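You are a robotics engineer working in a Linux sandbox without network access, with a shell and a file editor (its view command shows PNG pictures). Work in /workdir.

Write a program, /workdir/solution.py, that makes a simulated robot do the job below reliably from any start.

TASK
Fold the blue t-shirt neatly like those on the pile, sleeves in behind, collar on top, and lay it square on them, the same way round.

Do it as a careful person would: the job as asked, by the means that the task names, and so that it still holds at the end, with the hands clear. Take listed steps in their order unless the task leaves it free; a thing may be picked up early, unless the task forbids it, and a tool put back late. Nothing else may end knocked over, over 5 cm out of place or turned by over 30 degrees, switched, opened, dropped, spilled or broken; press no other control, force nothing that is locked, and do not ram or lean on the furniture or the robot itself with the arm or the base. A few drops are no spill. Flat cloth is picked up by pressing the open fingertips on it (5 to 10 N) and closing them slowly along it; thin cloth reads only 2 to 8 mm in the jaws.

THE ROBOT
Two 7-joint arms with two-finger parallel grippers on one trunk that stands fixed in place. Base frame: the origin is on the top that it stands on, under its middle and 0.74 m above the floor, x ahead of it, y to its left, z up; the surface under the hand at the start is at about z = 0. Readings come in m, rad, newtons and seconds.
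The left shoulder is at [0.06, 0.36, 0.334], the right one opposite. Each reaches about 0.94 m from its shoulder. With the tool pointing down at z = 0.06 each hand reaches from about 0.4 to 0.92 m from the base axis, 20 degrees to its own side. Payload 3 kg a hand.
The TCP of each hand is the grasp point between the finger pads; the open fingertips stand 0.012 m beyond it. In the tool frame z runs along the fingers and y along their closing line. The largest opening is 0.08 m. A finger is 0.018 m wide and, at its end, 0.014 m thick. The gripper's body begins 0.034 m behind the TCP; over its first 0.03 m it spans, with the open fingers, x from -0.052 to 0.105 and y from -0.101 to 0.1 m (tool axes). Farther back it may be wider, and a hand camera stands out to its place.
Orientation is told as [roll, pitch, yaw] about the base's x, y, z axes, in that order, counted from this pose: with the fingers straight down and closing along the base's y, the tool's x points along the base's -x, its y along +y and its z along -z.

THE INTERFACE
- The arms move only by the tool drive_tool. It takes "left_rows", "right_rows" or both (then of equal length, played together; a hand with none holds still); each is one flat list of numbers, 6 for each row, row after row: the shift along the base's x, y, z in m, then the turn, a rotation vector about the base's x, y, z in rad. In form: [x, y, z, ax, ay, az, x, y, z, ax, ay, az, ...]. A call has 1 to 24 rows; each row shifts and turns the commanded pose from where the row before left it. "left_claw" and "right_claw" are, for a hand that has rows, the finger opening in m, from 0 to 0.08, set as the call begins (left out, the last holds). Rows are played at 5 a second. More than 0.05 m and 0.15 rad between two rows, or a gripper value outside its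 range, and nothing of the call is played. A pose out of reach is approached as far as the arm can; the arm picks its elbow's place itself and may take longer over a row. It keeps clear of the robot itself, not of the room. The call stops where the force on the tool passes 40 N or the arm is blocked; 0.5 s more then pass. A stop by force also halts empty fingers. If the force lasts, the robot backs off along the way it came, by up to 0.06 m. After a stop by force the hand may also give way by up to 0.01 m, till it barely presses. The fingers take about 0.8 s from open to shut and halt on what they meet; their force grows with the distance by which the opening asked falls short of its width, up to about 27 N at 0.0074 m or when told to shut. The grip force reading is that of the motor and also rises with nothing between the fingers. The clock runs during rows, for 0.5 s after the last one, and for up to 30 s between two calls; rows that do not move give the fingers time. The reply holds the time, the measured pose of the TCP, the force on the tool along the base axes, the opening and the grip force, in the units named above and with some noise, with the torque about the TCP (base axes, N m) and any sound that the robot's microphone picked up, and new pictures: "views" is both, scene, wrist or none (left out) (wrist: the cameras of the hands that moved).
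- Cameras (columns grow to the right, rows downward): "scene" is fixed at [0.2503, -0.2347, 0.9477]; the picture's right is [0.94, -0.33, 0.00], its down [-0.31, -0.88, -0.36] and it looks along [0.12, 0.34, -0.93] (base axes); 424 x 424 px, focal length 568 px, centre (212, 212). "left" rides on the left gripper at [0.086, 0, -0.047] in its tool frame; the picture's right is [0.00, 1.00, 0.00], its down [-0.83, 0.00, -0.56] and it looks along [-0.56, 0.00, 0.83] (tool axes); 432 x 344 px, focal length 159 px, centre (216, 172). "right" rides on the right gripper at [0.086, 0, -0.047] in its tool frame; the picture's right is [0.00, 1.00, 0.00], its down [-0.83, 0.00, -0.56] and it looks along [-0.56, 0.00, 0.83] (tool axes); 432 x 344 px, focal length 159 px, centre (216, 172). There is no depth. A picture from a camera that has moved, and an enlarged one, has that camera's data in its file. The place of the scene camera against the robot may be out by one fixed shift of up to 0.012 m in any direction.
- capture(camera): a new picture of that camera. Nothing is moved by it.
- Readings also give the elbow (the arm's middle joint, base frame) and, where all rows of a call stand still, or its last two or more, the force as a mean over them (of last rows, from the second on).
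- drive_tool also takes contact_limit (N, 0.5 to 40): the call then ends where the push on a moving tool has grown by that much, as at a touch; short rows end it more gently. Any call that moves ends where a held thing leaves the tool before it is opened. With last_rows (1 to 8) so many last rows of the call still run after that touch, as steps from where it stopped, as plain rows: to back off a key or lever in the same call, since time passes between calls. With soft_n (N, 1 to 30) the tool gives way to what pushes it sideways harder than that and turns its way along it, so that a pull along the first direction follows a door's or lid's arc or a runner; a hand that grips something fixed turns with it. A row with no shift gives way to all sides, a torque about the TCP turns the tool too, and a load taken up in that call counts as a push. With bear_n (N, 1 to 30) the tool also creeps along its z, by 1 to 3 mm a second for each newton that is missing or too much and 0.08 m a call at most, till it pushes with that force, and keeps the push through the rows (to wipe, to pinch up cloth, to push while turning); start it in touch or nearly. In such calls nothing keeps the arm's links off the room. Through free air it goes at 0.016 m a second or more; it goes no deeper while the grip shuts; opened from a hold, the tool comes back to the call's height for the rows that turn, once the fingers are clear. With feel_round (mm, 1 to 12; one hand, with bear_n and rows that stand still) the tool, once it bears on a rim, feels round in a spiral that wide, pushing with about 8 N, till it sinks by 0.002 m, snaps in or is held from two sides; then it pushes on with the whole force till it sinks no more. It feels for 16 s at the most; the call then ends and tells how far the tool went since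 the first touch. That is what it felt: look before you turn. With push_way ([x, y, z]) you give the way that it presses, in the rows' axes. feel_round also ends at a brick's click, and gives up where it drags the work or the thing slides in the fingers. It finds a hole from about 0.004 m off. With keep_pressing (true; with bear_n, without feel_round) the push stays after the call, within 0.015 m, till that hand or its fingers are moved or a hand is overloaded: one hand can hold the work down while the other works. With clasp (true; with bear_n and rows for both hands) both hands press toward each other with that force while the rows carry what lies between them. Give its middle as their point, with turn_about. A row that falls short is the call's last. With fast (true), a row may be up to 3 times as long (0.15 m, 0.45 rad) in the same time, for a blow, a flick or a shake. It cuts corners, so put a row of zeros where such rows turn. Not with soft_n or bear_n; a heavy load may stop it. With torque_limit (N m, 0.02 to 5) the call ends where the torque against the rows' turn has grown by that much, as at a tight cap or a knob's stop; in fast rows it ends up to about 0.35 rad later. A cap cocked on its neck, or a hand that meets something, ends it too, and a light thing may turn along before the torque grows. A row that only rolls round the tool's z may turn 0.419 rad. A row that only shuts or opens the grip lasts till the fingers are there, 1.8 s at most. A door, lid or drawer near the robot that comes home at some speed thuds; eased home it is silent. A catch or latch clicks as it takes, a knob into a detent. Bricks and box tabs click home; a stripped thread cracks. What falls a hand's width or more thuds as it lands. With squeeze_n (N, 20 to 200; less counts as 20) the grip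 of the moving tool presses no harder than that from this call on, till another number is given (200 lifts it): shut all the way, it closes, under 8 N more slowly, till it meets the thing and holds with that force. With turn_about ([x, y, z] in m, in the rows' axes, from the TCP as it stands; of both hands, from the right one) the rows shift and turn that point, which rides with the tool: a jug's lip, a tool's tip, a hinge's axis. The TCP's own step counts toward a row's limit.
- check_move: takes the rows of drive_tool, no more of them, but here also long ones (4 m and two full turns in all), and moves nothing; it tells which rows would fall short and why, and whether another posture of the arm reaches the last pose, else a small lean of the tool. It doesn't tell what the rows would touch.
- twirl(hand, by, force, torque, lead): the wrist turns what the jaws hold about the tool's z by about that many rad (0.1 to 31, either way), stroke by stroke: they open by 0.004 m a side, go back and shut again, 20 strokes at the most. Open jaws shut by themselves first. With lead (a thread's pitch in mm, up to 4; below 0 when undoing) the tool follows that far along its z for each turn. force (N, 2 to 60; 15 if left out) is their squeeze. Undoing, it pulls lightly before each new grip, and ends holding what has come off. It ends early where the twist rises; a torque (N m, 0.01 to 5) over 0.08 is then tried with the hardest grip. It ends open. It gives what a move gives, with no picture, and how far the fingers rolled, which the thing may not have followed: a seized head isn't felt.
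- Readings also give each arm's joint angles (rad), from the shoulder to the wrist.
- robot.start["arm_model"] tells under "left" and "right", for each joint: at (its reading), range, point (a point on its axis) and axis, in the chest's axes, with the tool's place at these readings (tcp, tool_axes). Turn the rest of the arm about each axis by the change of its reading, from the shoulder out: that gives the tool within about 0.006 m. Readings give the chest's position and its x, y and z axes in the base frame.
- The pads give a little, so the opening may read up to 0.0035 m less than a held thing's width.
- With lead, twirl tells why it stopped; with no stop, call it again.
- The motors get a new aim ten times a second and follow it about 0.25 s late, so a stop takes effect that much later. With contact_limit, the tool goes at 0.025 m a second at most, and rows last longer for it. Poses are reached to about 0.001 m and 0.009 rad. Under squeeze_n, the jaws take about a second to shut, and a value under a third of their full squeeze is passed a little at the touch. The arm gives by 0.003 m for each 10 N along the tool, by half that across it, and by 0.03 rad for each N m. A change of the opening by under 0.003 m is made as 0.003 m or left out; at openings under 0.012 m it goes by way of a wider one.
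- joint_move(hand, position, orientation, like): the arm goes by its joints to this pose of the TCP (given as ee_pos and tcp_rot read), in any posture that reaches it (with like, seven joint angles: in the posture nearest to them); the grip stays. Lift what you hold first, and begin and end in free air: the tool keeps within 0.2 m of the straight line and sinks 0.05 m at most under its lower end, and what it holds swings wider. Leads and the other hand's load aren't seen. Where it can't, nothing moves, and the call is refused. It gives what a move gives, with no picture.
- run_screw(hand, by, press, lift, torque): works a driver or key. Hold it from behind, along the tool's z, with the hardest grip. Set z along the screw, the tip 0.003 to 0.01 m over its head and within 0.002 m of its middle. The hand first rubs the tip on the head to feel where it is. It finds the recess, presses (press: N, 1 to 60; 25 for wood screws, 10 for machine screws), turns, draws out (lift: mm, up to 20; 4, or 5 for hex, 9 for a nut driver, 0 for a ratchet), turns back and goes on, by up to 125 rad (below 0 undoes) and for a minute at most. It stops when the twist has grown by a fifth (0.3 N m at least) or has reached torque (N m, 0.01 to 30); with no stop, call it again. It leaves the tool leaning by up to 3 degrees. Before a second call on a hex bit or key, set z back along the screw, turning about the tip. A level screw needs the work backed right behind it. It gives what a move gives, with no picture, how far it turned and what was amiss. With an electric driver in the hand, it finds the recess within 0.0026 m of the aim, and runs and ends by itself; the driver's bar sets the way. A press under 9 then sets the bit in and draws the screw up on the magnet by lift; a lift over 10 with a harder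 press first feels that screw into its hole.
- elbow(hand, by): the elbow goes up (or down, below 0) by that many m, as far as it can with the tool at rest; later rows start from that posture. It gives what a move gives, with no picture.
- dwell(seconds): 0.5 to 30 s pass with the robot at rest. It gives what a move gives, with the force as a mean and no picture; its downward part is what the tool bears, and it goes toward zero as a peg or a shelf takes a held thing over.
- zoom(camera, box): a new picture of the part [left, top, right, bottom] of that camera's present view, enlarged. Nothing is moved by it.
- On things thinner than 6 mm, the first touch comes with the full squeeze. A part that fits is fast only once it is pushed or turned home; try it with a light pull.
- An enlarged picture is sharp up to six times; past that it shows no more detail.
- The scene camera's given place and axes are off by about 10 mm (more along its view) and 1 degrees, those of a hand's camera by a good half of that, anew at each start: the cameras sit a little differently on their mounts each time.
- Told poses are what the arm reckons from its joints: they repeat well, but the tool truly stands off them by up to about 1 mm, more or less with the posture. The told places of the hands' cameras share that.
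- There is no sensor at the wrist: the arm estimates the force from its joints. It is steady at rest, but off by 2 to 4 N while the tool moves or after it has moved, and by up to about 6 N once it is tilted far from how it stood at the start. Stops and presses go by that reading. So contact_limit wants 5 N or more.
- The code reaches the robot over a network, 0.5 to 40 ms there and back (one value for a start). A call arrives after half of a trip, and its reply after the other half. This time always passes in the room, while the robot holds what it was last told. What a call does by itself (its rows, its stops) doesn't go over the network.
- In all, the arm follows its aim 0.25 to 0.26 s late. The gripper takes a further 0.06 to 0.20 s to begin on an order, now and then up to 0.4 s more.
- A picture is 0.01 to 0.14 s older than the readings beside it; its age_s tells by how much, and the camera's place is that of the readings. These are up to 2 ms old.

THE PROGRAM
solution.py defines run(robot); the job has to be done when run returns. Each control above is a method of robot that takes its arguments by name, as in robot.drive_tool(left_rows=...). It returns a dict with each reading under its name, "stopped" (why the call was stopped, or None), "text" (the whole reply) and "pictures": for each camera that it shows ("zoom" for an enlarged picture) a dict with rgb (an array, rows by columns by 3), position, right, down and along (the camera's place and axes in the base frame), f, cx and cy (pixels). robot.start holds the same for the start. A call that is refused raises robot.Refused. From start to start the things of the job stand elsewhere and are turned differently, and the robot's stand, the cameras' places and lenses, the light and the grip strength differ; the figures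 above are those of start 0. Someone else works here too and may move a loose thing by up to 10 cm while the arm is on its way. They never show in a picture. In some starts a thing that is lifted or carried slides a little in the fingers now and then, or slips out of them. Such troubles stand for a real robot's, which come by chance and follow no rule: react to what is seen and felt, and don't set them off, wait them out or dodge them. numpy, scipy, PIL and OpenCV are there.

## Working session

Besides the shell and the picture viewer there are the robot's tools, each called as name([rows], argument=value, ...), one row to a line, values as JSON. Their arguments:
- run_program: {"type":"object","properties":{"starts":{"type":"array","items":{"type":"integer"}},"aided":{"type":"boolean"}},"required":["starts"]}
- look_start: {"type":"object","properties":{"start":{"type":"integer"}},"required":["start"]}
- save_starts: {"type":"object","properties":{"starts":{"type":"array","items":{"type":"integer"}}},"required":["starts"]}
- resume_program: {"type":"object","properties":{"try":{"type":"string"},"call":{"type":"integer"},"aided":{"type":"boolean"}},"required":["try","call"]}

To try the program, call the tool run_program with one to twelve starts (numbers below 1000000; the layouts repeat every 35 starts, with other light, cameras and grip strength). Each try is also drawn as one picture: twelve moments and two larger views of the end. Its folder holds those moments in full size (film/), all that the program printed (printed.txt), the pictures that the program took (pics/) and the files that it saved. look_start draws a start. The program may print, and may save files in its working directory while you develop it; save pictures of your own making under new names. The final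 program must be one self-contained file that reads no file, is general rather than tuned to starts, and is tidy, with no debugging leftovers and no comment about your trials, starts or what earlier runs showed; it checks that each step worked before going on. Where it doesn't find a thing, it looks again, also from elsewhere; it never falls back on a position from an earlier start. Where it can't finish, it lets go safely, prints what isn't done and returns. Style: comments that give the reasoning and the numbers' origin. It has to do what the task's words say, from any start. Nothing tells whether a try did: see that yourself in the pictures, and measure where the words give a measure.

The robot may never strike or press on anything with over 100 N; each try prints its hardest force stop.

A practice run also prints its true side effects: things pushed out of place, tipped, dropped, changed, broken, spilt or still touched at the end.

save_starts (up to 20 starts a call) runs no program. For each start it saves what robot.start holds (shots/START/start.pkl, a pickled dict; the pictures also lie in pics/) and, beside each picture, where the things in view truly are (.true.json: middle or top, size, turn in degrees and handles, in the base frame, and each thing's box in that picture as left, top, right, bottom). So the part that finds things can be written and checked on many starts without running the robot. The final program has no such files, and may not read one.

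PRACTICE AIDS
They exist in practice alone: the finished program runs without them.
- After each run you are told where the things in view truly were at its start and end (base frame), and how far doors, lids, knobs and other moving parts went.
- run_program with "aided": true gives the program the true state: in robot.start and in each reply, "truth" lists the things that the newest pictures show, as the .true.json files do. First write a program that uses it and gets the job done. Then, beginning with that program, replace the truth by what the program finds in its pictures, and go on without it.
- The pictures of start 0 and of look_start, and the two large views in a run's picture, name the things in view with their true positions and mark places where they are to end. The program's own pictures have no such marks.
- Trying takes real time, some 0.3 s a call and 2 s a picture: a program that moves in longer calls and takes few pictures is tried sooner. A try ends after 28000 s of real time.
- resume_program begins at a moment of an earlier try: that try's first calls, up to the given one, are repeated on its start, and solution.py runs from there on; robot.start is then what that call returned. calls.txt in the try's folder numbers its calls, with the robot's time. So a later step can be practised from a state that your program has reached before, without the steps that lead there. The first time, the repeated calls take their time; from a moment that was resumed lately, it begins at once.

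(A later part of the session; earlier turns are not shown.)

```bash
cd /workdir; cat src/c_vision.py src/d_plan.py
```

```text
# ---------------------------------------------------------------- pictures

CELL = 0.002                          # side of a cell of the table's map (m)
GRID = np.stack(np.meshgrid(np.arange(-0.1, 0.95, CELL), np.arange(-0.8, 0.8, CELL), indexing="ij"), -1)


def project(picture, points):
    rays = points - picture["position"]
    depth = np.maximum(rays @ picture["along"], 1e-6)
    return (picture["cx"] + picture["f"] * (rays @ picture["right"]) / depth - 0.5,
            picture["cy"] + picture["f"] * (rays @ picture["down"]) / depth - 0.5)


def cell_of(xy):
    return (np.asarray(xy) - GRID[0, 0]) / CELL


def sample(layer, xy):
    """The values of a map at places on the table."""
    return ndimage.map_coordinates(layer.astype(np.float32), np.moveaxis(cell_of(xy), -1, 0), order=1, mode="nearest")


def disc(radius):
    n = 2 * int(round(radius / CELL)) + 1
    return cv2.getStructuringElement(cv2.MORPH_ELLIPSE, (n, n))


def opened(mask, radius):
    return cv2.morphologyEx(mask.astype(np.uint8), cv2.MORPH_OPEN, disc(radius)) > 0


def grown(mask, radius):
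    return cv2.dilate(mask.astype(np.uint8), disc(radius)) > 0


def blobs(mask, least_area):
    """The connected parts of a mask, the largest first."""
    labels, count = ndimage.label(mask)
    areas = np.bincount(labels.ravel(), minlength=count + 1) * CELL ** 2
    return [labels == k for k in np.argsort(-areas) if k and areas[k] >= least_area]


def area(mask):
    return mask.sum() * CELL ** 2


def outline(mask):
    """A blob's border as points on the table, anticlockwise, a cell or so apart."""
    contours, _ = cv2.findContours(mask.astype(np.uint8), cv2.RETR_EXTERNAL, cv2.CHAIN_APPROX_NONE)
    points = GRID[0, 0] + max(contours, key=len)[:, 0, ::-1] * CELL
    return points if cv2.contourArea(points.astype(np.float32), oriented=True) > 0 else points[::-1]


class View:
    """A picture laid onto the level plane at height z, and what its colours show."""

    def __init__(self, picture, z=0.004):
        self.picture = picture
        u, v = project(picture, np.dstack([GRID, np.full(GRID.shape[:2], z)]))
        rows, columns = picture["rgb"].shape[:2]
        self.seen = (u >= 0) & (u <= columns - 1) & (v >= 0) & (v <= rows - 1)
        self.rgb = cv2.remap(picture["rgb"].astype(np.float32), u.astype(np.float32), v.astype(np.float32),
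                             cv2.INTER_LINEAR, borderMode=cv2.BORDER_REPLICATE)
        r, g, b = np.moveaxis(cv2.GaussianBlur(self.rgb, (0, 0), 0.7), -1, 0)
        # Blue against red reads 0.15 to 0.45 on the cloth, in light and shadow alike, and below -0.08 on
        # wood and floor. The grey robot and the cloth's blurred rim both read about 0, so such a
        # reading counts only right beside true blue.
        blueness = (b - r) / (b + r + 8)
        room = self.seen & (np.linalg.norm(GRID - MAST, axis=-1) > 0.075) & (GRID[..., 0] > 0.02)
        sure = opened(room & (blueness > 0.11) & (b > 0.9 * g), 0.002)
        blue = room & grown(sure, 0.006) & (blueness > -0.03)
        # Colour ratios are taken against the cloth's own, which cancels the camera's cast.
        ratios = np.log((np.dstack([g, g, r]) + 4) / (np.dstack([r, b, b]) + 4))
        ratios -= np.median(ratios[sure], 0) if sure.any() else 0.0
        # The print's red and yellow arcs are the warm band round its green one. The floor is just as
        # warm, and the band may reach a folded edge: so only bays and holes in the blue count.
        warm = ndimage.binary_fill_holes(~opened(~blue, 0.03)) & (ratios[..., 2] > 0.6)
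        green = opened(room & (ratios[..., 0] > 0.02) & (ratios[..., 1] > 0.17), 0.002)
        self.arcs = ndimage.binary_propagation(warm & grown(green, 0.008), mask=warm & grown(green, 0.034))
        self.bare = self.seen & (blueness < -0.05)
        self.cloth = ndimage.binary_fill_holes(blue | grown(self.arcs | green & grown(self.arcs, 0.02), 0.002))


class Table:
    """The table's far and right edges: the lines where the bright wood ends."""

    def __init__(self, view):
        bright = np.log(cv2.GaussianBlur(view.rgb[..., 1], (0, 0), 1.5) + 10)

        def step(normal, distances, stretch):
            """How much brighter it is just inside than just outside of each line."""
            points = distances[:, None, None] * normal + stretch[None, :, None] * left_of(normal)
            rise = sample(bright, points - 0.008 * normal) - sample(bright, points + 0.008 * normal)
            return (np.clip(rise, -0.5, 0.5) * sample(view.seen, points)).mean(1)

        distances, stretch = np.arange(0.3, 0.85, 0.004), np.arange(-0.35, 0.55, 0.01)
        angles = np.radians(np.arange(-70, 70.1, 1.0))
        steps = np.array([step(heading(a), distances, stretch) for a in angles])
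        steps = ndimage.uniform_filter1d(steps, 3, axis=1)
        i, j = np.unravel_index(steps.argmax(), steps.shape)
        self.sure = steps[i, j] > 0.15
        self.out, self.far = heading(angles[i]), distances[j]
        sides = step(-left_of(self.out), distances, np.arange(self.far - 0.25, self.far, 0.01))
        self.right = distances[sides.argmax()] if sides.max() > 0.2 else distances[-1]

    def beyond(self, xy):
        """How far a place lies off the table (below 0: on it)."""
        xy = np.asarray(xy)
        return np.maximum(xy @ self.out - self.far, -xy @ left_of(self.out) - self.right)


def rectangle(mask):
    """The smallest rectangle round a blob: a frame in its middle along its longer side, and its size."""
    middle, size, degrees = cv2.minAreaRect(outline(mask).astype(np.float32))
    longer = int(size[1] > size[0])
    return Frame(middle, np.radians(degrees) + longer * QUARTER), np.array([size[longer], size[1 - longer]]) + CELL


def find_pile(view, table):
    """The folded shirts: a frame in their middle that points from the collar to the fold, or None.

    They are the blue rectangle with the whole print on it; the print lies toward the fold."""
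    best = None
    for blob in blobs(opened(view.cloth & (table.beyond(GRID) < 0.04), 0.012), 0.025):
        frame, size = rectangle(blob)
        arc = blob & view.arcs
        misfit = np.abs(size - PILE_SIZE).max()
        if misfit < 0.04 and area(blob) > 0.8 * size.prod() and area(arc) > 0.001:
            if frame.local(GRID[arc].mean(0))[0] < 0:
                frame = Frame(frame.origin, wrap(frame.angle + np.pi))
            # The collar's two points are lost in the mask, so the middle is counted from the fold.
            frame = Frame(frame((size[0] - PILE_SIZE[0]) / 2), frame.angle)
            if best is None or misfit < best[0]:
                best = (misfit, frame)


class Eye:
    """The left hand's camera, looking straight down. Its told place and axes are some 5 mm and half
    a degree out, which would miss a corner; a few views of one landmark measure that error."""

    def __init__(self, arms):
        self.arms = arms
        self.error = np.zeros(6)      # a turn and a shift in the camera's own axes

    @staticmethod
    def over(xy, height, yaw=0.0, pitch=0.6):
        """The waypoint that puts the camera there. It looks 0.6 rad off the fingers: straight down at that pitch."""
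        tilt = wrist_toward(pitch * heading(yaw))
        position = at(xy, height) - turned_by(yaw, tilt).apply(TOOL_DOWN @ CAMERA_AT)
        return way(position, yaw, tilt)

    def facing(self, xy, height):
        """A waypoint with that place in the middle of what the fingers leave free of the picture."""
        out = xy - SHOULDER["left"]
        radius = np.clip(np.linalg.norm(out), 0.33, 0.53)
        return self.over(SHOULDER["left"] + radius * unit(out), height, bearing(out),
                         0.33 - np.arctan2(np.linalg.norm(out) - radius, height))

    def corrected(self, picture, error):
        axes = np.stack([picture[key] for key in ("right", "down", "along")], 1)
        true_axes = axes @ Rotation.from_rotvec(error[:3]).as_matrix()
        return dict(picture, position=picture["position"] + axes @ error[3:],
                    right=true_axes[:, 0], down=true_axes[:, 1], along=true_axes[:, 2])

    def picture(self, hand="left", region=None):
        """A picture, enlarged on the points of `region` if these are given."""
        robot = self.arms.robot
        picture = robot.capture(camera=hand)["pictures"][hand] if region is None else None
        if region is not None:
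            lens = robot.start["pictures"][hand]
            tool = self.arms.rotation[hand].as_matrix() @ TOOL_DOWN
            axes = tool @ CAMERA_AXES
            u, v = project(dict(lens, position=self.arms.position[hand] + tool @ CAMERA_AT,
                                right=axes[:, 0], down=axes[:, 1], along=axes[:, 2]), region)
            rows, columns = lens["rgb"].shape[:2]
            box = np.clip([u.min(), v.min(), u.max(), v.max()], [0, 0, 40, 40], [columns - 40, rows - 40, columns, rows])
            picture = robot.zoom(camera=hand, box=[int(b) for b in box])["pictures"]["zoom"]
        picture = {key: np.asarray(value) if isinstance(value, list) else value for key, value in picture.items()}
        return self.corrected(picture, self.error) if hand == "left" else picture

    def calibrate(self, sightings):
        """Sightings are pairs of a picture and the place where it shows the same point of the pile's top."""
        pixels = [project(picture, at(xy, PILE_TOP)) for picture, xy in sightings]

        def misfit(x):
            seen = [np.subtract(project(self.corrected(picture, x[:6]), at(x[6:], PILE_TOP)), pixel) / picture["f"]
                    for (picture, _), pixel in zip(sightings, pixels)]
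            # A sighting is good to 0.001 rad; the mount to 0.01 rad and 0.005 m.
            return np.r_[np.ravel(seen) / 0.001, x[:3] / 0.01, x[3:6] / 0.005]

        fit = least_squares(misfit, np.r_[np.zeros(6), np.median([xy for _, xy in sightings], 0)], loss="soft_l1", x_scale=0.01)
        self.error = fit.x[:6]
        log("calibration", fit.x.round(4))  # dev


def square(xy, half, z=0.0):
    return np.array([at(xy + half * np.array([i, j]), z) for i in (-1, 1) for j in (-1, 1)])


def chest_of(arcs):
    """A frame on the print that points away from the collar: the arcs are widest across the shirt and open downward."""
    found = blobs(arcs, 0.0035)     # the whole print covers 0.005 m2
    if not found:
        return None
    points = GRID[found[0]]
    middle = points.mean(0)
    frame = Frame(middle, bearing(np.linalg.svd(points - middle, full_matrices=False)[2][1]))
    a, b = frame.local(points).T
    return frame if np.mean(a * b ** 2) > 0 else Frame(middle, wrap(frame.angle + np.pi))


class Shirt:
    """The shirt as one view shows it, and the places on it that the steps need."""

    def __init__(self, view, mask):
        self.mask, self.arcs = mask, mask & view.arcs
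        self.cells, self.border = GRID[mask], outline(mask)
        self.middle = self.cells.mean(0)
        self.chest = chest_of(self.arcs)

    def inside(self, tip, radius):
        """The middle of the cloth near a point of its border."""
        return self.cells[distance(self.cells, tip) < radius].mean(0)

    def far_tips(self):
        """The two corners at a heap's ends. Of corners about equally far apart, those with more room from the mast win."""
        points = self.border
        outermost = points[(points @ heading(np.radians(np.arange(360)))).argmax(0)]
        votes = (distance(points[:, None], outermost[None]) < 0.006).sum(1)     # the degrees that the hull turns there
        near = distance(points[:, None], points[None]) < 0.012
        corners = points[(votes >= min(20, np.median(votes[votes > 0]) * 4)) & (votes == (near * votes).max(1))]
        room = distance(corners, MAST)
        merit = distance(corners[:, None], corners[None]) + 0.25 * (room[:, None] + room[None])
        ends = corners[list(np.unravel_index(merit.argmax(), merit.shape))]
        return dict(zip(HANDS, ends[np.argsort(-ends[:, 1])]))

    def corner(self, frame, end, side):
        """The corner at one end (+1, -1) of a frame and on one side of it."""
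        a, b = (frame.local(self.border) * [end, side]).T
        return self.border[np.argmax(np.where(a > a.max() - 0.09, a + b, -np.inf))]

    def near_hem(self):
        """The corners of the hem where it faces the robot: a straight edge as long as the shirt is wide. Or None."""
        for angle in np.radians([0, 25, -25]):
            corners = {hand: self.corner(Frame(self.middle, angle), -1, SIDE[hand]) for hand in HANDS}
            line = corners["left"] - corners["right"]
            edge = corners["right"] + np.linspace(0.1, 0.9, 17)[:, None] * line
            gaps = distance(edge[:, None], self.border[None]).min(1)
            if abs(np.linalg.norm(line) - 2 * HALF_WIDTH + 0.007) < 0.03 and gaps.max() < 0.025:
                return corners
        return None

    def is_laid_out(self):
        """Whether it lies face up at its full length, with the hem away from the robot."""
        if self.chest is None or not -1.0 < self.chest.angle < 1.9:
            return False
        a = self.chest.local(self.cells)[:, 0]
        return -0.15 < a.min() < -0.08 and a.max() > 0.24      # the print is 0.12 m below the collar

    def collar(self):
        """A frame at the top of the collar that points to the hem, counted from the collar's right point."""
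        a, b = self.chest.local(self.border).T
        left, right = (self.border[np.argmin(np.where(np.abs(s * b - 0.055) < 0.045, a, np.inf))] for s in (1, -1))
        frame = Frame(right + HALF_COLLAR * unit(left - right), bearing(left - right) - QUARTER)
        if abs(distance(left, right) - 2 * HALF_COLLAR) < 0.025 and abs(wrap(frame.angle - self.chest.angle)) < 0.4:
            return frame
        return Frame(self.chest(a.min()), self.chest.angle)

    def shoulder_point(self):
        """Where to pinch the shoulder on the right fold's line, and how far that is below the top of the collar."""
        collar = self.collar()
        a, b = collar.local(self.cells).T
        side = max(-FOLD, b[(a > 0.03) & (a < 0.07)].min() + 0.008)     # the edge, if it is folded there already
        down = a[np.abs(b - side) < 0.004].min() + 0.025
        return collar(down, side), down

    def hem_point(self, lying, flap):
        """A frame on the hem, `flap` from its right corner, pointing off the shirt."""
        right = self.corner(lying, 1, -1)
        a, b = (lying.local(self.border) - lying.local(right)).T
        edge = self.border[(np.abs(a) < 0.06) & (b > 0.03) & (np.abs(distance(self.border, right) - 0.076) < 0.012)]
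        if not len(edge):
            raise Trouble("the hem does not show")
        along = unit(edge.mean(0) - right)
        return Frame(right + flap * along, bearing(along) - QUARTER)

    def strip(self):
        """With the sides folded in: a frame at the top of the collar along the middle line, and the two edges
        as seen from it, every 2 cm from the shoulders to the hem."""
        frame = self.chest
        for _ in range(2):
            a, b = frame.local(self.cells).T
            along = np.arange(a.min() + 0.06, a.max() - 0.04, 0.02)
            edges = np.array([np.percentile(b[np.abs(a - k) < 0.01], [0, 100]) for k in along])
            slope, offset = np.polyfit(along[:13], edges[:13].mean(1), 1)
            frame = Frame(frame(a.min(), offset + slope * a.min()), frame.angle + slope)
        return frame, edges - (offset + slope * along)[:, None]

    def is_strip(self):
        """Whether the sides are folded in evenly, to no more than the pile's width, with the print in the middle."""
        frame, edges = self.strip()
        outward = edges * [-1, 1]
        return 0.055 < outward.min() and outward.max() < PILE_SIZE[1] / 2 + 0.006 and abs(frame.local(self.chest.origin)[1]) < 0.015


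# ---------------------------------------------------------------- where to work

def excess(v):
    """The cost of overstepping a limit by v metres, with a mild wish for 5 cm to spare."""
    return np.maximum(v, 0) ** 2 + 0.02 * np.maximum(v + 0.05, 0) ** 2


class Room:
    """The free part of the table, and the search for a place on it for each step."""

    ORIGINS = np.stack(np.meshgrid(np.arange(0.13, 0.5, 0.01), np.arange(-0.3, 0.15, 0.01)), -1).reshape(-1, 2)

    def __init__(self, table, pile):
        self.table, self.pile = table, pile

    def off_pile(self, xy):
        """How far a place is from the pile (below 0: on it)."""
        out = np.abs(self.pile.local(xy)) - PILE_SIZE / 2
        return np.linalg.norm(np.maximum(out, 0), axis=-1) + np.minimum(out.max(-1), 0)

    def cloth(self, xy):
        """The cost of cloth lying there. The board under the pile shows 2 cm all round."""
        cost = excess(self.table.beyond(xy) + 0.005) + excess(0.025 - self.off_pile(xy))
        return cost + excess(0.11 - distance(xy, MAST)) + sum(excess(0.11 - distance(xy, s)) for s in SHOULDER.values())

    def patch(self, frame, start, end, half):
        """The mean cost of a rectangle of cloth."""
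        return np.mean([self.cloth(frame(a, b)) for a in np.linspace(start, end, 4) for b in np.linspace(-half, half, 4)], 0)

    def hand(self, hand, xy, nearest=0.17, farthest=0.745):
        """The cost of a hand passing there; it can lean to come that near to its shoulder."""
        radius = distance(xy, SHOULDER[hand])
        across = np.minimum(0.2 - xy[..., 0], -SIDE[hand] * xy[..., 1])     # the forearm must clear the mast
        return 3 * (excess(nearest - radius) + excess(radius - farthest) + excess(0.18 - distance(xy, MAST))
                    + excess(0.3 - distance(xy, SHOULDER[OTHER[hand]])) + excess(across))

    def pinch(self, hand, xy):
        return self.hand(hand, xy, 0.225, 0.72) + 3 * (excess(self.table.beyond(xy) + 0.04) + excess(0.07 - self.off_pile(xy)))

    def best(self, cost, angles, liked):
        """The frame with the least cost. `cost` gets a frame that stands for all origins at once."""
        found = []
        for angle in np.radians(angles):
            costs = cost(Frame(self.ORIGINS, angle)) + 3e-4 * (angle - np.radians(liked)) ** 2
            found.append((costs.min(), Frame(self.ORIGINS[costs.argmin()], angle)))
        return min(found, key=lambda pair: pair[0])

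    def for_spreading(self):
        """The middle of the hem, pointing the way that the hands go on laying."""
        def cost(f):
            total = 4 * self.patch(f, 0.0, 0.12, 0.17) + 2 * self.patch(f, 0.12, 0.27, 0.2)
            for hand, s in SIDE.items():
                total += self.pinch(hand, f(0.0, s * 0.16))
                total += self.hand(hand, f(-0.06, s * 0.217)) + self.hand(hand, f(0.25, s * 0.217))
            return total
        return self.best(cost, range(-30, 31, 5), 0)[1]

    def at_hem(self, frame):
        """The cost of pinching the hem where a frame stands that points off the shirt."""
        return self.pinch("left", frame(0.0)) + 2 * excess(self.table.beyond(frame(0.02, -0.075)))

    def for_laying_flat(self):
        """The top of the collar, pointing to the hem.

        Where the table is short, the hem may end on the pile or over the edge, to be drawn back later."""
        def cost(f, drawn):
            total = self.pinch("right", f(0.05, -FOLD)) + 6 * self.patch(f, 0.0, 0.22, HALF_WIDTH)
            total += 3 * excess(0.155 - distance(f(0.0), MAST)) + 0.3 * self.patch(f, 0.22, LENGTH, HALF_WIDTH)
            total += self.hand("right", f(0.05 - drawn, -FOLD), 0.23) + 0.1 * drawn ** 2
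            total += self.at_hem(Frame(f(LENGTH - 0.02 - drawn, -FOLD), f.angle))
            for hand, s in SIDE.items():
                total += self.hand(hand, f(0.0, s * 0.15)) + self.hand(hand, f(LENGTH - 0.03, s * 0.15))
                total += 0.5 * self.cloth(f(0.15, s * 0.22))
            return total
        found = [self.best(lambda f: cost(f, drawn), range(-15, 46, 5), 0) for drawn in (0.0, 0.04, 0.08, 0.12)]
        return min(found, key=lambda pair: pair[0])[1]

    def for_drawing_in(self, shoulder, hem):
        """Where to pull the shoulder so that the hem, which trails behind it, comes onto free table."""
        steps = np.arange(-0.2, 0.011, 0.01)
        span = distance(shoulder, hem)

        def cost(place):
            line = Frame(place, bearing(hem - place))
            trailing = Frame(line(min(span, distance(place, hem))), line.angle)
            return self.hand("right", place, 0.23) + 2 * self.at_hem(trailing) + 0.1 * distance(place, shoulder) ** 2
        return min((shoulder + [x, y] for x in steps for y in steps), key=cost)

    def for_strip(self):
        """The middle of the shirt with its sides folded in, pointing from the collar to the hem."""
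        def cost(f):
            total = self.pinch("left", f(0.0, 0.07)) + self.pinch("right", f(0.0, -0.07))
            # With the hands close, the left wrist must keep from under the right forearm.
            forearm, wrist = (f(0.0, b) - SHOULDER["right"] for b in (-0.115, 0.115))
            total += 3 * excess(0.13 - (forearm[:, 0] * wrist[:, 1] - forearm[:, 1] * wrist[:, 0]) / distance(forearm, 0.0))
            total += 40 * self.patch(f, -0.225, 0.225, 0.1)
            for hand, s in SIDE.items():
                total += self.hand(hand, f(s * 0.2, 0.11), 0.21) + self.hand(hand, f(s * 0.2, -FOLD), 0.21)
                total += excess(0.06 - self.off_pile(f(s * 0.2, -FOLD)))
            return total
        return self.best(cost, range(0, 96, 5), 20)[1]
```

```bash
cd /workdir; cat src/e_job.py src/z_dev.py
```

```text
# ---------------------------------------------------------------- the job

PARK = {"left": way([0.45, 0.3, 0.4], -1.0, (0.0, 0.0)), "right": way([0.4, -0.55, 0.38], 0.3, (0.0, 0.0))}
LOOKOUTS = np.array([(0.5, 0.05), (0.45, 0.3), (0.45, -0.15)])
ROUNDS = 12                           # looks at the shirt, each with one step after it; four do when all goes well


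class Job:
    def __init__(self, robot):
        self.robot = robot
        self.arms = Arms(robot)
        self.eye = Eye(self.arms)
        self.room = None
        self.misses = 0               # pinches in a row that caught nothing
        self.doubted = MAST           # where the shirt lay when it last seemed to have moved
        self.done = Counter()         # how often each step was carried through

    # ------------------------------------------------------------ looking

    def look_from(self, pose, region=None):
        """A picture from the left hand. The right one first goes out of its way, unless it holds the shirt."""
        arms = self.arms
        if not arms.holds("right") and distance(arms.position["right"], PARK["right"][:3]) > 0.02:
            arms.travel("right", PARK["right"])
        arms.travel("left", pose)
        return self.eye.picture(region=region)

    def survey(self):
        """Finds the table and the pile, and measures the camera's error on the pile's print. The overview."""
        for xy in LOOKOUTS:
            overview = self.look_from(self.eye.over(xy, 0.6))
            table = Table(View(overview))
            pile = find_pile(View(overview, PILE_TOP), table)
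            if pile:
                break
        else:
            raise Trouble("the pile was not found")
        sightings = []
        for xy, height, yaw in ((xy, 0.6, 0.0), ((0.38, 0.2), 0.5, -2.8), ((0.45, 0.3), 0.5, -1.4),
                                ((0.55, 0.3), 0.32, 0.0), ((0.55, 0.4), 0.52, 0.0)):
            picture = self.look_from(self.eye.over(xy, height, yaw), square(pile.origin, 0.17, PILE_TOP))
            arcs = View(picture, PILE_TOP).arcs & (np.abs(pile.local(GRID)) < 0.09).all(-1)
            if area(arcs) > 0.0035:
                sightings.append((picture, GRID[arcs].mean(0)))
        if len(sightings) >= 3:
            self.eye.calibrate(sightings)
        overview, picture = (self.eye.corrected(p, self.eye.error) for p in (overview, picture))
        table = Table(View(overview))
        self.room = Room(table, find_pile(View(picture, PILE_TOP), table) or pile)
        log("pile", pile, self.room.pile, "table", table.far, np.degrees(bearing(table.out)), len(sightings))  # dev
        return overview

    def shirt_in(self, picture):
        """The largest piece of cloth beside the pile, or None."""
        view = View(picture)
        camera = picture["position"]
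        above = camera[:2] + (GRID - camera[:2]) * (1 - PILE_TOP / camera[2])     # the pile also hides the table behind it
        free = (np.minimum(self.room.off_pile(GRID), self.room.off_pile(above)) > 0.012) & (self.room.table.beyond(GRID) < 0.04)
        found = blobs(opened(view.cloth & free, 0.003), 0.01)
        return Shirt(view, found[0]) if found else None

    def look_at(self, xy, half=0.31, height=0.52):
        picture = self.look_from(self.eye.facing(xy, height), square(xy, half))
        keep("look", picture)  # dev
        return self.shirt_in(picture)

    def find_shirt(self, xy):
        """The shirt, in the middle of a picture. It is looked for where it is expected, then all over the table."""
        lookouts = list(LOOKOUTS)
        for _ in range(3):
            shirt = None if xy is None else self.look_at(xy)
            if shirt and distance(shirt.middle, xy) < 0.08:
                break
            while lookouts and not shirt:
                shirt = self.shirt_in(self.look_from(self.eye.over(lookouts.pop(0), 0.6)))
            if not shirt:
                break
            xy = shirt.middle
        return shirt

    def look_at_pile(self, z):
        middle = self.room.pile.origin
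        picture = self.look_from(self.eye.facing(middle, 0.52), square(middle, 0.25, z))
        keep("pile" if z == PILE_TOP else "end", picture)  # dev
        return View(picture, z)

    def has_moved(self, shirt, hand, place):
        """Whether a hand that hovers over a place sees bare table well inside the shirt's outline."""
        picture = self.eye.picture(hand)
        keep("over" + hand[0], picture)  # dev
        plain = ~grown(~shirt.mask | shirt.arcs, 0.02)
        return area(View(picture).bare & plain & (distance(GRID, place) < 0.06)) > 0.002

    # ------------------------------------------------------------ handling

    def pinch(self, shirt, places, yaws, opening, low=0.014, over=0.16, splay=0.0):
        """Presses the open fingertips on the cloth and shuts them along it.

        They touch the table with the TCP at 0.013 m; `low` gives some 5 N on two layers."""
        arms = self.arms
        mark(places.values())  # dev
        out, aside = {h: np.zeros(2) for h in places}, 0.0
        if len(places) == 2:          # hands that end close together come in from their own sides
            line = places["left"] - places["right"]
            out, aside = {h: SIDE[h] * unit(line) for h in HANDS}, max(0.17 - np.linalg.norm(line) / 2, 0.0)
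        tilts = {h: level_jaws(h, places[h], yaws[h], wrist_toward(splay * out[h])) for h in places}
        arms.go({h: [way(at(places[h] + aside * out[h], 0.3), yaws[h], tilts[h]),
                     way(at(places[h], over)), way(at(places[h], 0.07))] for h in places}, step=0.09, claw=opening)
        if distance(shirt.middle, self.doubted) > 0.015 and any([self.has_moved(shirt, h, places[h]) for h in places]):
            self.doubted = shirt.middle
            raise Trouble("the shirt has moved")
        # A leaning finger touches with its corner, 0.009 m off its middle. After a miss it presses harder.
        lows = {h: low + 0.009 * np.linalg.norm(tilts[h]) - 0.0008 * min(self.misses, 2) for h in places}
        with suppress(Stopped):
            arms.go({h: [way(at(places[h], lows[h] + above)) for above in (0.022, 0.01, 0.005, 0.002, 0.0)] for h in places})
        for _ in range(3):            # a stop by force halts the fingers, and eases the push
            with suppress(Stopped):
                arms.set_jaws(0.0, places)
                break
        self.misses += 1
        self.check_hold(places)
        self.misses = 0

    def check_hold(self, hands=HANDS):
        for hand in hands:
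            if not self.arms.holds(hand):
                raise Trouble(f"the {hand} hand holds no cloth")

    def lift(self, height, spread=0.0, shift=0.0):
        held, apart = self.arms.position, unit(self.arms.span())
        self.arms.go({h: [way(at(held[h][:2] + SIDE[h] * spread * apart + shift, height))] for h in HANDS})
        self.check_hold()

    def stretch(self, span, pull):
        """Draws the hands apart to that span, or till the cloth pulls with `pull` newtons more. Half the span reached."""
        arms = self.arms
        more = (span - np.linalg.norm(arms.span())) / 2 * unit(arms.span())
        with suppress(Stopped):
            arms.go({h: [way(arms.position[h] + SIDE[h] * at(more, 0.0))] for h in HANDS}, step=0.02, contact_limit=pull)
        self.check_hold()
        return np.linalg.norm(arms.span()) / 2

    def let_go(self, onward, opening=0.03):
        """Opens the jaws. The cloth's end stands upright in them, so they leave onward and stroke it down."""
        arms = self.arms
        snap(self, "laid")  # dev
        self.check_hold()
        arms.set_jaws(opening)
        ends = {h: arms.position[h][:2] + onward for h in HANDS}
        with suppress(Trouble):
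            arms.go({h: [way(at(ends[h], arms.position[h][2] + 0.008))] for h in HANDS}, within=0.05)
        apart = max(0.13 - np.linalg.norm(arms.span()) / 2, 0.0) * unit(arms.span())
        arms.go({h: [way(arms.position[h] + 0.05 * UP), way(at(arms.position[h][:2] + SIDE[h] * apart, 0.25))] for h in HANDS},
                step=0.06, within=0.05)

    def put_down(self):
        """Sets down on the free table whatever the hands still hold, opens them and raises them."""
        arms = self.arms
        held = [h for h in HANDS if arms.holds(h)]
        if held and max(arms.position[h][2] for h in held) > 0.06:
            free = [h for h in HANDS if h not in held]
            middle = np.mean([arms.position[h][:2] for h in held], 0)
            frame = self.room.for_spreading()
            with suppress(Trouble):
                for hand in free:
                    arms.go({hand: [way(at(arms.position[hand], 0.3))]}, claw=0.08, within=0.1)
                    arms.travel(hand, PARK[hand])
                arms.go({h: [way(at(arms.position[h][:2] - middle + frame(a), z)) for a, z in ((0.05, 0.4), (0.22, 0.09))]
                         for h in held}, within=0.1)
        with suppress(Trouble):
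            arms.set_jaws(0.04)
            arms.go({h: [way(at(arms.position[h][:2], max(arms.position[h][2], 0.25)))] for h in HANDS}, within=0.1)

    def beside(self, hand, frame, half, point, splay=0.0):
        """One hand's waypoint for a point (along, height[, forward tilt]) of a path side by side.

        Next to the pile the hand is tipped away from it, and then raised as far as it takes to clear table and pile."""
        s = SIDE[hand]
        place = frame(point[0], s * half)
        away = unit(place - self.room.pile.origin) * (self.room.off_pile(place) > 0.03)
        for tip in (0.0, 0.1, 0.2, 0.3):
            waypoint = way(at(place, point[1]), wrist_yaw(hand, place, frame.angle - s * QUARTER),
                           wrist_toward(sum(point[2:]) * frame.along + s * splay * frame.across + tip * away))
            points = underside(hand, waypoint)
            over_pile = self.room.off_pile(points) < 0.012
            if not (over_pile & (points[:, 2] < PILE_TOP + 0.012)).any():
                break
        waypoint[2] += max(np.max(0.012 + PILE_TOP * over_pile - points[:, 2]), 0.0)
        return waypoint

    def abreast(self, frame, half, profile, splay=0.0, step=0.045):
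        """The hands go side by side, `half` off the frame's line, through a profile.

        On the way to its first point they circle their common middle, so that they keep their distance."""
        arms = self.arms
        paths = {h: [self.beside(h, frame, half, point, splay) for point in profile] for h in HANDS}
        angle = frame.angle + wrap(bearing(arms.span()) - QUARTER - frame.angle)
        begin = np.r_[(arms.position["left"] + arms.position["right"]) / 2, angle, np.linalg.norm(arms.span()) / 2]
        end = np.r_[frame(profile[0][0]), profile[0][1], frame.angle, half]
        for h in HANDS:
            arc = []
            for part in np.linspace(0, 1, 2 + int(abs(frame.angle - angle) / 0.35))[1:-1]:
                x, y, z, turned, reach = begin + part * (end - begin)
                arc.append(self.beside(h, Frame((x, y), turned), reach, (0.0, z), splay))
                arc[-1][3] = arms.yaw[h] + part * (paths[h][0][3] - arms.yaw[h])
            paths[h] = arc + paths[h]
        arms.go(paths, step)
        self.check_hold()

    # ------------------------------------------------------------ the steps; each tells where it left the shirt

    def spread(self, shirt):
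        """Takes the heap by its two ends, lets it fall open between the hands and lays it down, lower edge first."""
        frame = self.room.for_spreading()
        tips = {h: shirt.inside(tip, 0.023) for h, tip in shirt.far_tips().items()}
        yaws = yaws_for(tips)
        yaws["left"] += 0.85
        self.pinch(shirt, tips, yaws, 0.048, low=0.0148, over=0.2)
        self.lift(0.22, 0.012, 0.3 * (frame(0.05) - (tips["left"] + tips["right"]) / 2))
        self.abreast(frame, max(np.linalg.norm(self.arms.span()) / 2, 0.15), [(-0.02, 0.43)], step=0.05)
        half = self.stretch(0.44, 10.0)
        self.abreast(frame, half, [(-0.075, 0.37), (-0.04, 0.29), (0.15, 0.115), (0.245, 0.03)], step=0.05)
        self.let_go(0.015 * frame.along, 0.035)
        return frame(0.14)

    def lay_flat(self, shirt):
        """Takes the hem by its corners and draws the shirt out away from the robot, which turns it over."""
        corners = shirt.near_hem()
        hem = Frame(corners["right"], bearing(corners["left"] - corners["right"]) - QUARTER)
        inward, sideways, opening, half = V["hem"]
        places = {h: corners[h] + inward * hem.along - sideways * SIDE[h] * hem.across for h in HANDS}
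        yaws = {h: wrist_yaw(h, places[h], hem.angle - SIDE[h] * V["hemyaw"]) for h in HANDS}
        frame = self.room.for_laying_flat()
        log("hem", hem, distance(corners["left"], corners["right"]), "flat", frame)  # dev
        self.pinch(shirt, places, yaws, opening)
        self.lift(0.2, 0.0, 0.08 * hem.along)
        self.abreast(frame, half, [(0.05, 0.5), (-0.035, 0.48), (-0.02, 0.43), (LENGTH - 0.105, 0.09, 0.275), (LENGTH - 0.04, 0.03, 0.55)])
        self.let_go(0.035 * frame.along)
        return frame(0.2)

    def take_fold_line(self, shirt):
        """The right hand pinches the shoulder and draws the shirt in; the left one looks and pinches the hem.

        Tells how long the cloth is between them."""
        arms = self.arms
        shoulder, down = shirt.shoulder_point()
        inset = V["inset"]
        span = LENGTH - down - inset
        places = {"right": shoulder, "left": shoulder + span * shirt.chest.along}
        folded = shirt.chest.local(shirt.corner(shirt.chest, 1, -1))[1] > -0.11 and np.diff(shirt.strip()[1][-4:]).mean() < 0.25
        drawn = self.room.for_drawing_in(shoulder, places["left"])
        arms.travel("left", PARK["left"])
        self.pinch(shirt, {"right": shoulder}, yaws_for(places), V["open3"][0])
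        line = Frame(drawn, bearing(places["left"] - drawn))
        arms.go({"right": [way(at(shoulder + 0.3 * (drawn - shoulder), 0.035), tilt=(0.0, 0.0)),
                           way(at(drawn, 0.045), wrist_yaw("right", drawn, line.angle))]}, step=0.03, within=0.06)
        for last in (False, False, True):
            self.check_hold(["right"])
            try:
                shirt = self.look_at(line(0.33), 0.19, 0.42)
                if not shirt:
                    raise Trouble("the hem does not show")
                places = {"right": arms.position["right"][:2], "left": shirt.hem_point(line, 0.008 if folded else V["flap"])(-inset)}
                log("span", round(span, 3), distance(places["left"], places["right"]).round(3), "folded", folded)  # dev
                self.pinch(shirt, {"left": places["left"]}, yaws_for(places), V["open3"][1], V["low3"])
                arms.go({"left": [way(at(places["left"], 0.05))]})
                self.check_hold()
                return span
            except Trouble as trouble:  # dev
                log("TROUBLE", trouble)  # dev
                if last:
                    raise
                arms.go({"left": [way(at(arms.position["left"][:2], 0.3))]}, claw=0.04, within=0.1)

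    def fold_sides(self, shirt):
        """Hangs the shirt from the line of its right fold, so that the right side drops behind. Laid down
        left edge first, out and back again, it comes to lie on both its sides."""
        frame = self.room.for_strip()
        span = self.take_fold_line(shirt)
        apart = unit(self.arms.span())
        self.lift(0.15, 0.003, 0.03 * (apart + left_of(apart)))
        sweep = Frame(frame(0.2 - span / 2, -FOLD), frame.angle - QUARTER)
        w = V["width"]
        self.abreast(sweep, np.linalg.norm(self.arms.span()) / 2, [(0.16 - w, 0.38)])
        half = self.stretch(span + V["taut"], 6.0)
        log("strip at", frame, "half", round(half, 3))  # dev
        snap(self, "hang")  # dev
        self.abreast(sweep, half, [(0.15 - w, 0.33), (-w - 0.023, w - 0.002)] + V["clay"](w), step=0.035)
        self.let_go(0.015 * sweep.along, 0.025)
        return frame.origin

    def stack(self, shirt):
        """Hangs the strip from its middle, so that the lower half drops behind, and lays it onto the pile, collar first."""
        self.room.pile = find_pile(self.look_at_pile(PILE_TOP), self.room.table) or self.room.pile
        pile = self.room.pile
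        strip, edges = shirt.strip()
        log("strip", strip, "print", strip.local(shirt.chest.origin), "edges", *edges[::3], "pile", pile)  # dev
        half, splay = 0.048, 0.33
        places = {h: strip(0.226, s * (half - 0.001)) for h, s in SIDE.items()}
        self.pinch(shirt, places, yaws_for(places), 0.06, splay=splay)
        self.lift(0.08)
        self.lift(PILE_TOP + 0.27, 0.001)
        snap(self, "hang")  # dev
        self.abreast(pile, half, [(-0.12, PILE_TOP + 0.25)], splay, step=0.04)
        for height, tilt in [(0.03, 0.4)] + [(h, 0.0) for h in np.arange(0.03, 0.1, 0.01)]:
            last = (0.093 - 0.6 * (height - 0.03), PILE_TOP + height, tilt)
            if self.arms.reaches("right", self.beside("right", pile, half, last, splay)):
                break
        log("last", last)  # dev
        self.abreast(pile, half, [(-0.12, PILE_TOP + 0.215), (-0.045, PILE_TOP + 0.155),
                                  (last[0] - 0.035, last[1] + 0.03, tilt / 2), last], splay, step=0.03)
        with suppress(Trouble):
            self.let_go(0.02 * pile.along)

    def flaws(self):
        """What is amiss with the shirt on the pile."""
        pile = self.room.pile
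        view = self.look_at_pile(PILE_TOP + 0.012)
        found = blobs(opened(view.cloth & (self.room.off_pile(GRID) < 0.1), 0.003), 0.02)
        top = Shirt(view, found[0]) if found else None
        if not top or not top.chest:
            return ["its front does not show on the pile"]
        out = (np.abs(pile.local(top.border)) - PILE_SIZE / 2).max()
        along, across = pile.local(top.chest.origin)
        log("end out", out.round(3), "print", round(along, 3), round(across, 3), np.degrees(top.chest.angle - pile.angle).round())  # dev
        checks = ((out > 0.018, f"it sticks out over the pile by {out:.3f} m"),
                  (max(abs(along - 0.01), abs(across)) > 0.025, "it lies off the pile's middle"),
                  (abs(wrap(top.chest.angle - pile.angle)) > 0.2, "it lies askew"))
        return [flaw for amiss, flaw in checks if amiss]

    def next_step(self, shirt):
        if shirt.is_laid_out():
            return self.stack if shirt.is_strip() or self.done[self.fold_sides] >= 2 else self.fold_sides
        return self.lay_flat if shirt.near_hem() else self.spread

    def do(self):
        """Looks at the shirt and takes it one step further, till it lies on the pile. Tells what is amiss then."""
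        shirt = self.shirt_in(self.survey())
        place = shirt.middle if shirt else None
        for _ in range(ROUNDS):
            shirt = self.find_shirt(place)
            if not shirt:
                return ["the shirt was not found"]
            step = self.next_step(shirt)
            if self.done[step] >= V["tries"]:
                break
            stage(step.__name__)  # dev
            try:
                place = step(shirt)
                self.done[step] += 1
            except Trouble as trouble:
                print(f"{step.__name__}: {trouble}; looking again")
                log("TROUBLE", trouble); snap(self, "trouble")  # dev
                self.put_down()
                place = shirt.middle
            if place is None:
                return self.flaws()
        return ["the shirt is not folded"]


def run(robot):
    job = Job(robot)
    try:
        amiss = job.do()
    except (Trouble, robot.Refused) as trouble:
        amiss = [str(trouble)]
        job.put_down()
    last_look(job)  # dev
    with suppress(Trouble, robot.Refused):
        for hand in ("right", "left"):
            job.arms.travel(hand, PARK[hand])
    print("Not done: " + "; ".join(amiss) if amiss else "The shirt lies folded on the pile.")


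import os, time, json, pickle
np.set_printoptions(precision=3,suppress=True,linewidth=200)
_LOG=open('log.txt','a'); _T0=time.time()
try: START=int(os.getcwd().split('start')[-1].split('_')[0])
except ValueError: START=-1
def log(*a): print(*a,file=_LOG,flush=True)
def log_move(arms,r):
    log(f"[{time.time()-_T0:5.0f} {r['clock']:5.1f}]",(r['stopped'] or '')[:60],*[f"| {h[0]} {arms.position[h]} y{np.degrees(arms.yaw[h]):.0f} F{arms.force[h].round(1)} o{arms.opening[h]*1000:.1f}" for h in HANDS],*[f"# {np.round(r[h+'_joint angles'],1)} s{(np.array(r[h+'_elbow'])[:2]-SHOULDER[h])@left_of(unit(arms.position[h][:2]-SHOULDER[h])):.2f}" for h in HANDS])
    if 'short' in r['text']: log('   TEXT',[l.replace('out of reach, approached as far as the arm can','') for l in r['text'].split('\n') if 'short' in l])
_S=dict(name='0',n={},look=None)
def _save(tag,p):
    k=_S['n'][tag]=_S['n'].get(tag,0)+1; tag+='_'*(k-1); pickle.dump(p,open(f'k_{tag}.pkl','wb')); return tag
def keep(tag,p):
    if tag=='look':
        _S['look']=p
        if _S['name']=='3' and _S.get('pinched')==1: _S['tag']=_save('flat2',p)
    else: _save(tag if tag in('pile','end') else _S['name']+tag,p)
def stage(name):
    _S['name'],t=dict(spread=('1','heap'),lay_flat=('2','s1'),fold_sides=('3','flat'),stack=('4','strip'),unstack=('5','packet'))[name]
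    _S['tag']=_save(t,_S['look']); _S['pinched']=0; log('STAGE',name)
def mark(pts):
    _S['pinched']=_S.get('pinched',0)+1
    pickle.dump(dict(_S['look'],marks=np.array(list(pts))),open(f"k_{_S['tag']}.pkl",'wb'))
def snap(j,tag):
    if tag=='laid' and _S['name'] in '12': return
    for c in HANDS: keep(tag+c[0],j.eye.picture(c))
def last_look(j):
    if not j.room: return
    p=j.room.pile; _save('pose',(p.origin,p.angle))
    with suppress(Trouble): _save('side',j.look_from(j.eye.over(p.origin+[0.06,-0.24],0.2,1.2,0.0),square(p.origin,0.16,0.05)))
```

```bash
cd /workdir; cat v.py t20.py t22.py op.py sub.py; python3 v.py 016 end all 330 4
```

```text
"""v.py RUN tag[,tag] [starts] : ortho views (tags heap s1 flat strip end) or raw pictures"""
import sys,pickle
exec(open('t4.py').read().split('import time')[0])
def kept(run,s):
    d=f'runs/{run}_start{s}'
    if os.path.exists(d+'/kept.pkl'): return pickle.load(open(d+'/kept.pkl','rb'))
    K={f.split('/k_')[1][:-4]:pickle.load(open(f,'rb')) for f in glob.glob(d+'/k_*.pkl')}
    if 'pile' in K: K['pilepic']=K.pop('pile')
    if 'pose' in K: K['pile']=K['pose']
    return K
def ortho(p,c,ang,half,n,z=0.004,gamma=0.65):
    F=Frame(c,ang); a,b=np.meshgrid(np.linspace(half,-half,n),np.linspace(half,-half,n),indexing='ij')
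    Q=F(a,0*a)+np.multiply.outer(b,F.across); u,v=project(p,np.dstack([Q,0*a+z]))
    im=cv2.remap(p['rgb'],u.astype('f4'),v.astype('f4'),cv2.INTER_CUBIC); im=(255*(im/255.)**gamma).astype('u1')
    return im,lambda q:tuple(int(round(x)) for x in ((half-F.local(q))/(2*half)*(n-1))[::-1])
def tile(K,tag,n):
    if tag not in K: return np.zeros((n,n,3),'u1')
    p=K[tag]
    if tag.rstrip('0123456789_') in('heap','s','flat','strip','end'):
        if tag.startswith('end'):
            c,ang=K['pile']; im,px=ortho(p,c,ang,.17,n,.058); F=Frame(c,ang)
            cv2.polylines(im,[np.array([px(F(i*.1145,j*.0945)) for i,j in((1,1),(1,-1),(-1,-1),(-1,1))])],True,(0,255,0),1); return im
        m=View(p).cloth
        if 'pile' in K: m=m&(distance(GRID,K['pile'][0])>.16)
        m=blobs(m,.005); c=GRID[m[0]].mean(0) if m else np.array([.35,0])
        im,px=ortho(p,c,0,.17 if tag=='heap' else .29,n)
        for q in p.get('marks',[]): cv2.circle(im,px(q),3,(255,0,0),-1)
        return im
    im=(255*(p['rgb']/255.)**.7).astype('u1'); return cv2.resize(im,(n,int(n*im.shape[0]/im.shape[1])),interpolation=cv2.INTER_AREA)
if __name__=='__main__':
    run=sys.argv[1]; tags=sys.argv[2].split(',')
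    starts=sys.argv[3].split(',') if len(sys.argv)>3 and sys.argv[3]!='all' else sorted((d.split('start')[1] for d in glob.glob(f'runs/{run}_start*')),key=int)
    n=int(sys.argv[4]) if len(sys.argv)>4 else 320
    ims=[];lab=[]
    for s in starts:
        try: K=kept(run,s)
        except Exception: continue
        for t in tags:
            if t in K or len(tags)>1: ims.append(tile(K,t,n)); lab.append(f'{s} {t}')
    sheet(ims,'/tmp/a.png',int(sys.argv[5]) if len(sys.argv)>5 else 4 if len(tags) in(1,2,4) else len(tags),1,lab)
import sys; sys.argv=sys.argv[:1]+sys.argv[1:]
exec(open('v.py').read().split("if __name__")[0])
run=sys.argv[1]; ims=[];lab=[]
for s in sys.argv[2].split(','):
    K=kept(run,s); c,ang=K['pile']; F=Frame(c,ang)
    im,px=ortho(K['pilepic'],c,ang,.17,380,.048); cv2.polylines(im,[np.array([px(F(i*.1145,j*.0945)) for i,j in((1,1),(1,-1),(-1,-1),(-1,1))])],True,(0,255,0),1)
    ims+=[im,tile(K,'strip',380),tile(K,'4hangl',380),tile(K,'side',380)]; lab+=[s+' pile','strip','hang','side']
sheet(ims,'/tmp/a.png',4,1,lab)
"""t22.py RUN : strips drawn upright in the frame of their pinch, beside the end"""
exec(open('v.py').read().split("if __name__")[0])
run=sys.argv[1]; ims=[];lab=[]
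for d in sorted(glob.glob(f'runs/{run}_start*')):
    s=d.split('start')[1]; K=kept(run,s)
    if 'strip' not in K or (len(sys.argv)>2 and s not in sys.argv[2].split(',')): continue
    p=K['strip']; m=p['marks']; F=Frame(m.mean(0),bearing(m[0]-m[1])-QUARTER)
    im,px=ortho(p,F.origin,F.angle,.25,500,.008)
    for b in(-.08,0,.08): cv2.line(im,px(F(-.25,b)),px(F(.25,b)),(0,255,0),1)
    ims.append(np.ascontiguousarray(im[:,125:375])); lab.append(s)
sheet(ims,'/tmp/a.png',6,1,lab)
"""op.py RUN : jaw openings (mm) just before each release, per stage"""
import sys,glob,re
for f in sorted(glob.glob(f'runs/{sys.argv[1]}_start*/log.txt')):
    out=[];prev=None;first=None
    for l in open(f):
        if l.startswith('STAGE'): out.append('| '+l.split()[1][:5]); first=None
        if l.startswith('['):
            o=[float(x) for x in re.findall(r' o([\d.]+)',l)]
            if max(o)<15 and first is None: first=o
            if prev and max(prev)<15 and min(o)>15: out.append(f'{first[0]},{first[1]}>{prev[0]},{prev[1]}'); first=None
            prev=o
    print(f.split('start')[1].split('/')[0],*out)
def sub(f,a,b,n=1):
    s=open(f).read(); assert s.count(a)>=1,(f,a); open(f,'w').write(s.replace(a,b) if n==0 else s.replace(a,b,n))
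def between(f,a,b,new):
    s=open(f).read(); i=s.index(a); j=s.index(b,i); open(f,'w').write(s[:i]+new+s[j:])
A='src/a_head.py'; B='src/b_arms.py'; C='src/c_vision.py'; D='src/d_plan.py'; E='src/e_job.py'; Z='src/z_dev.py'
```

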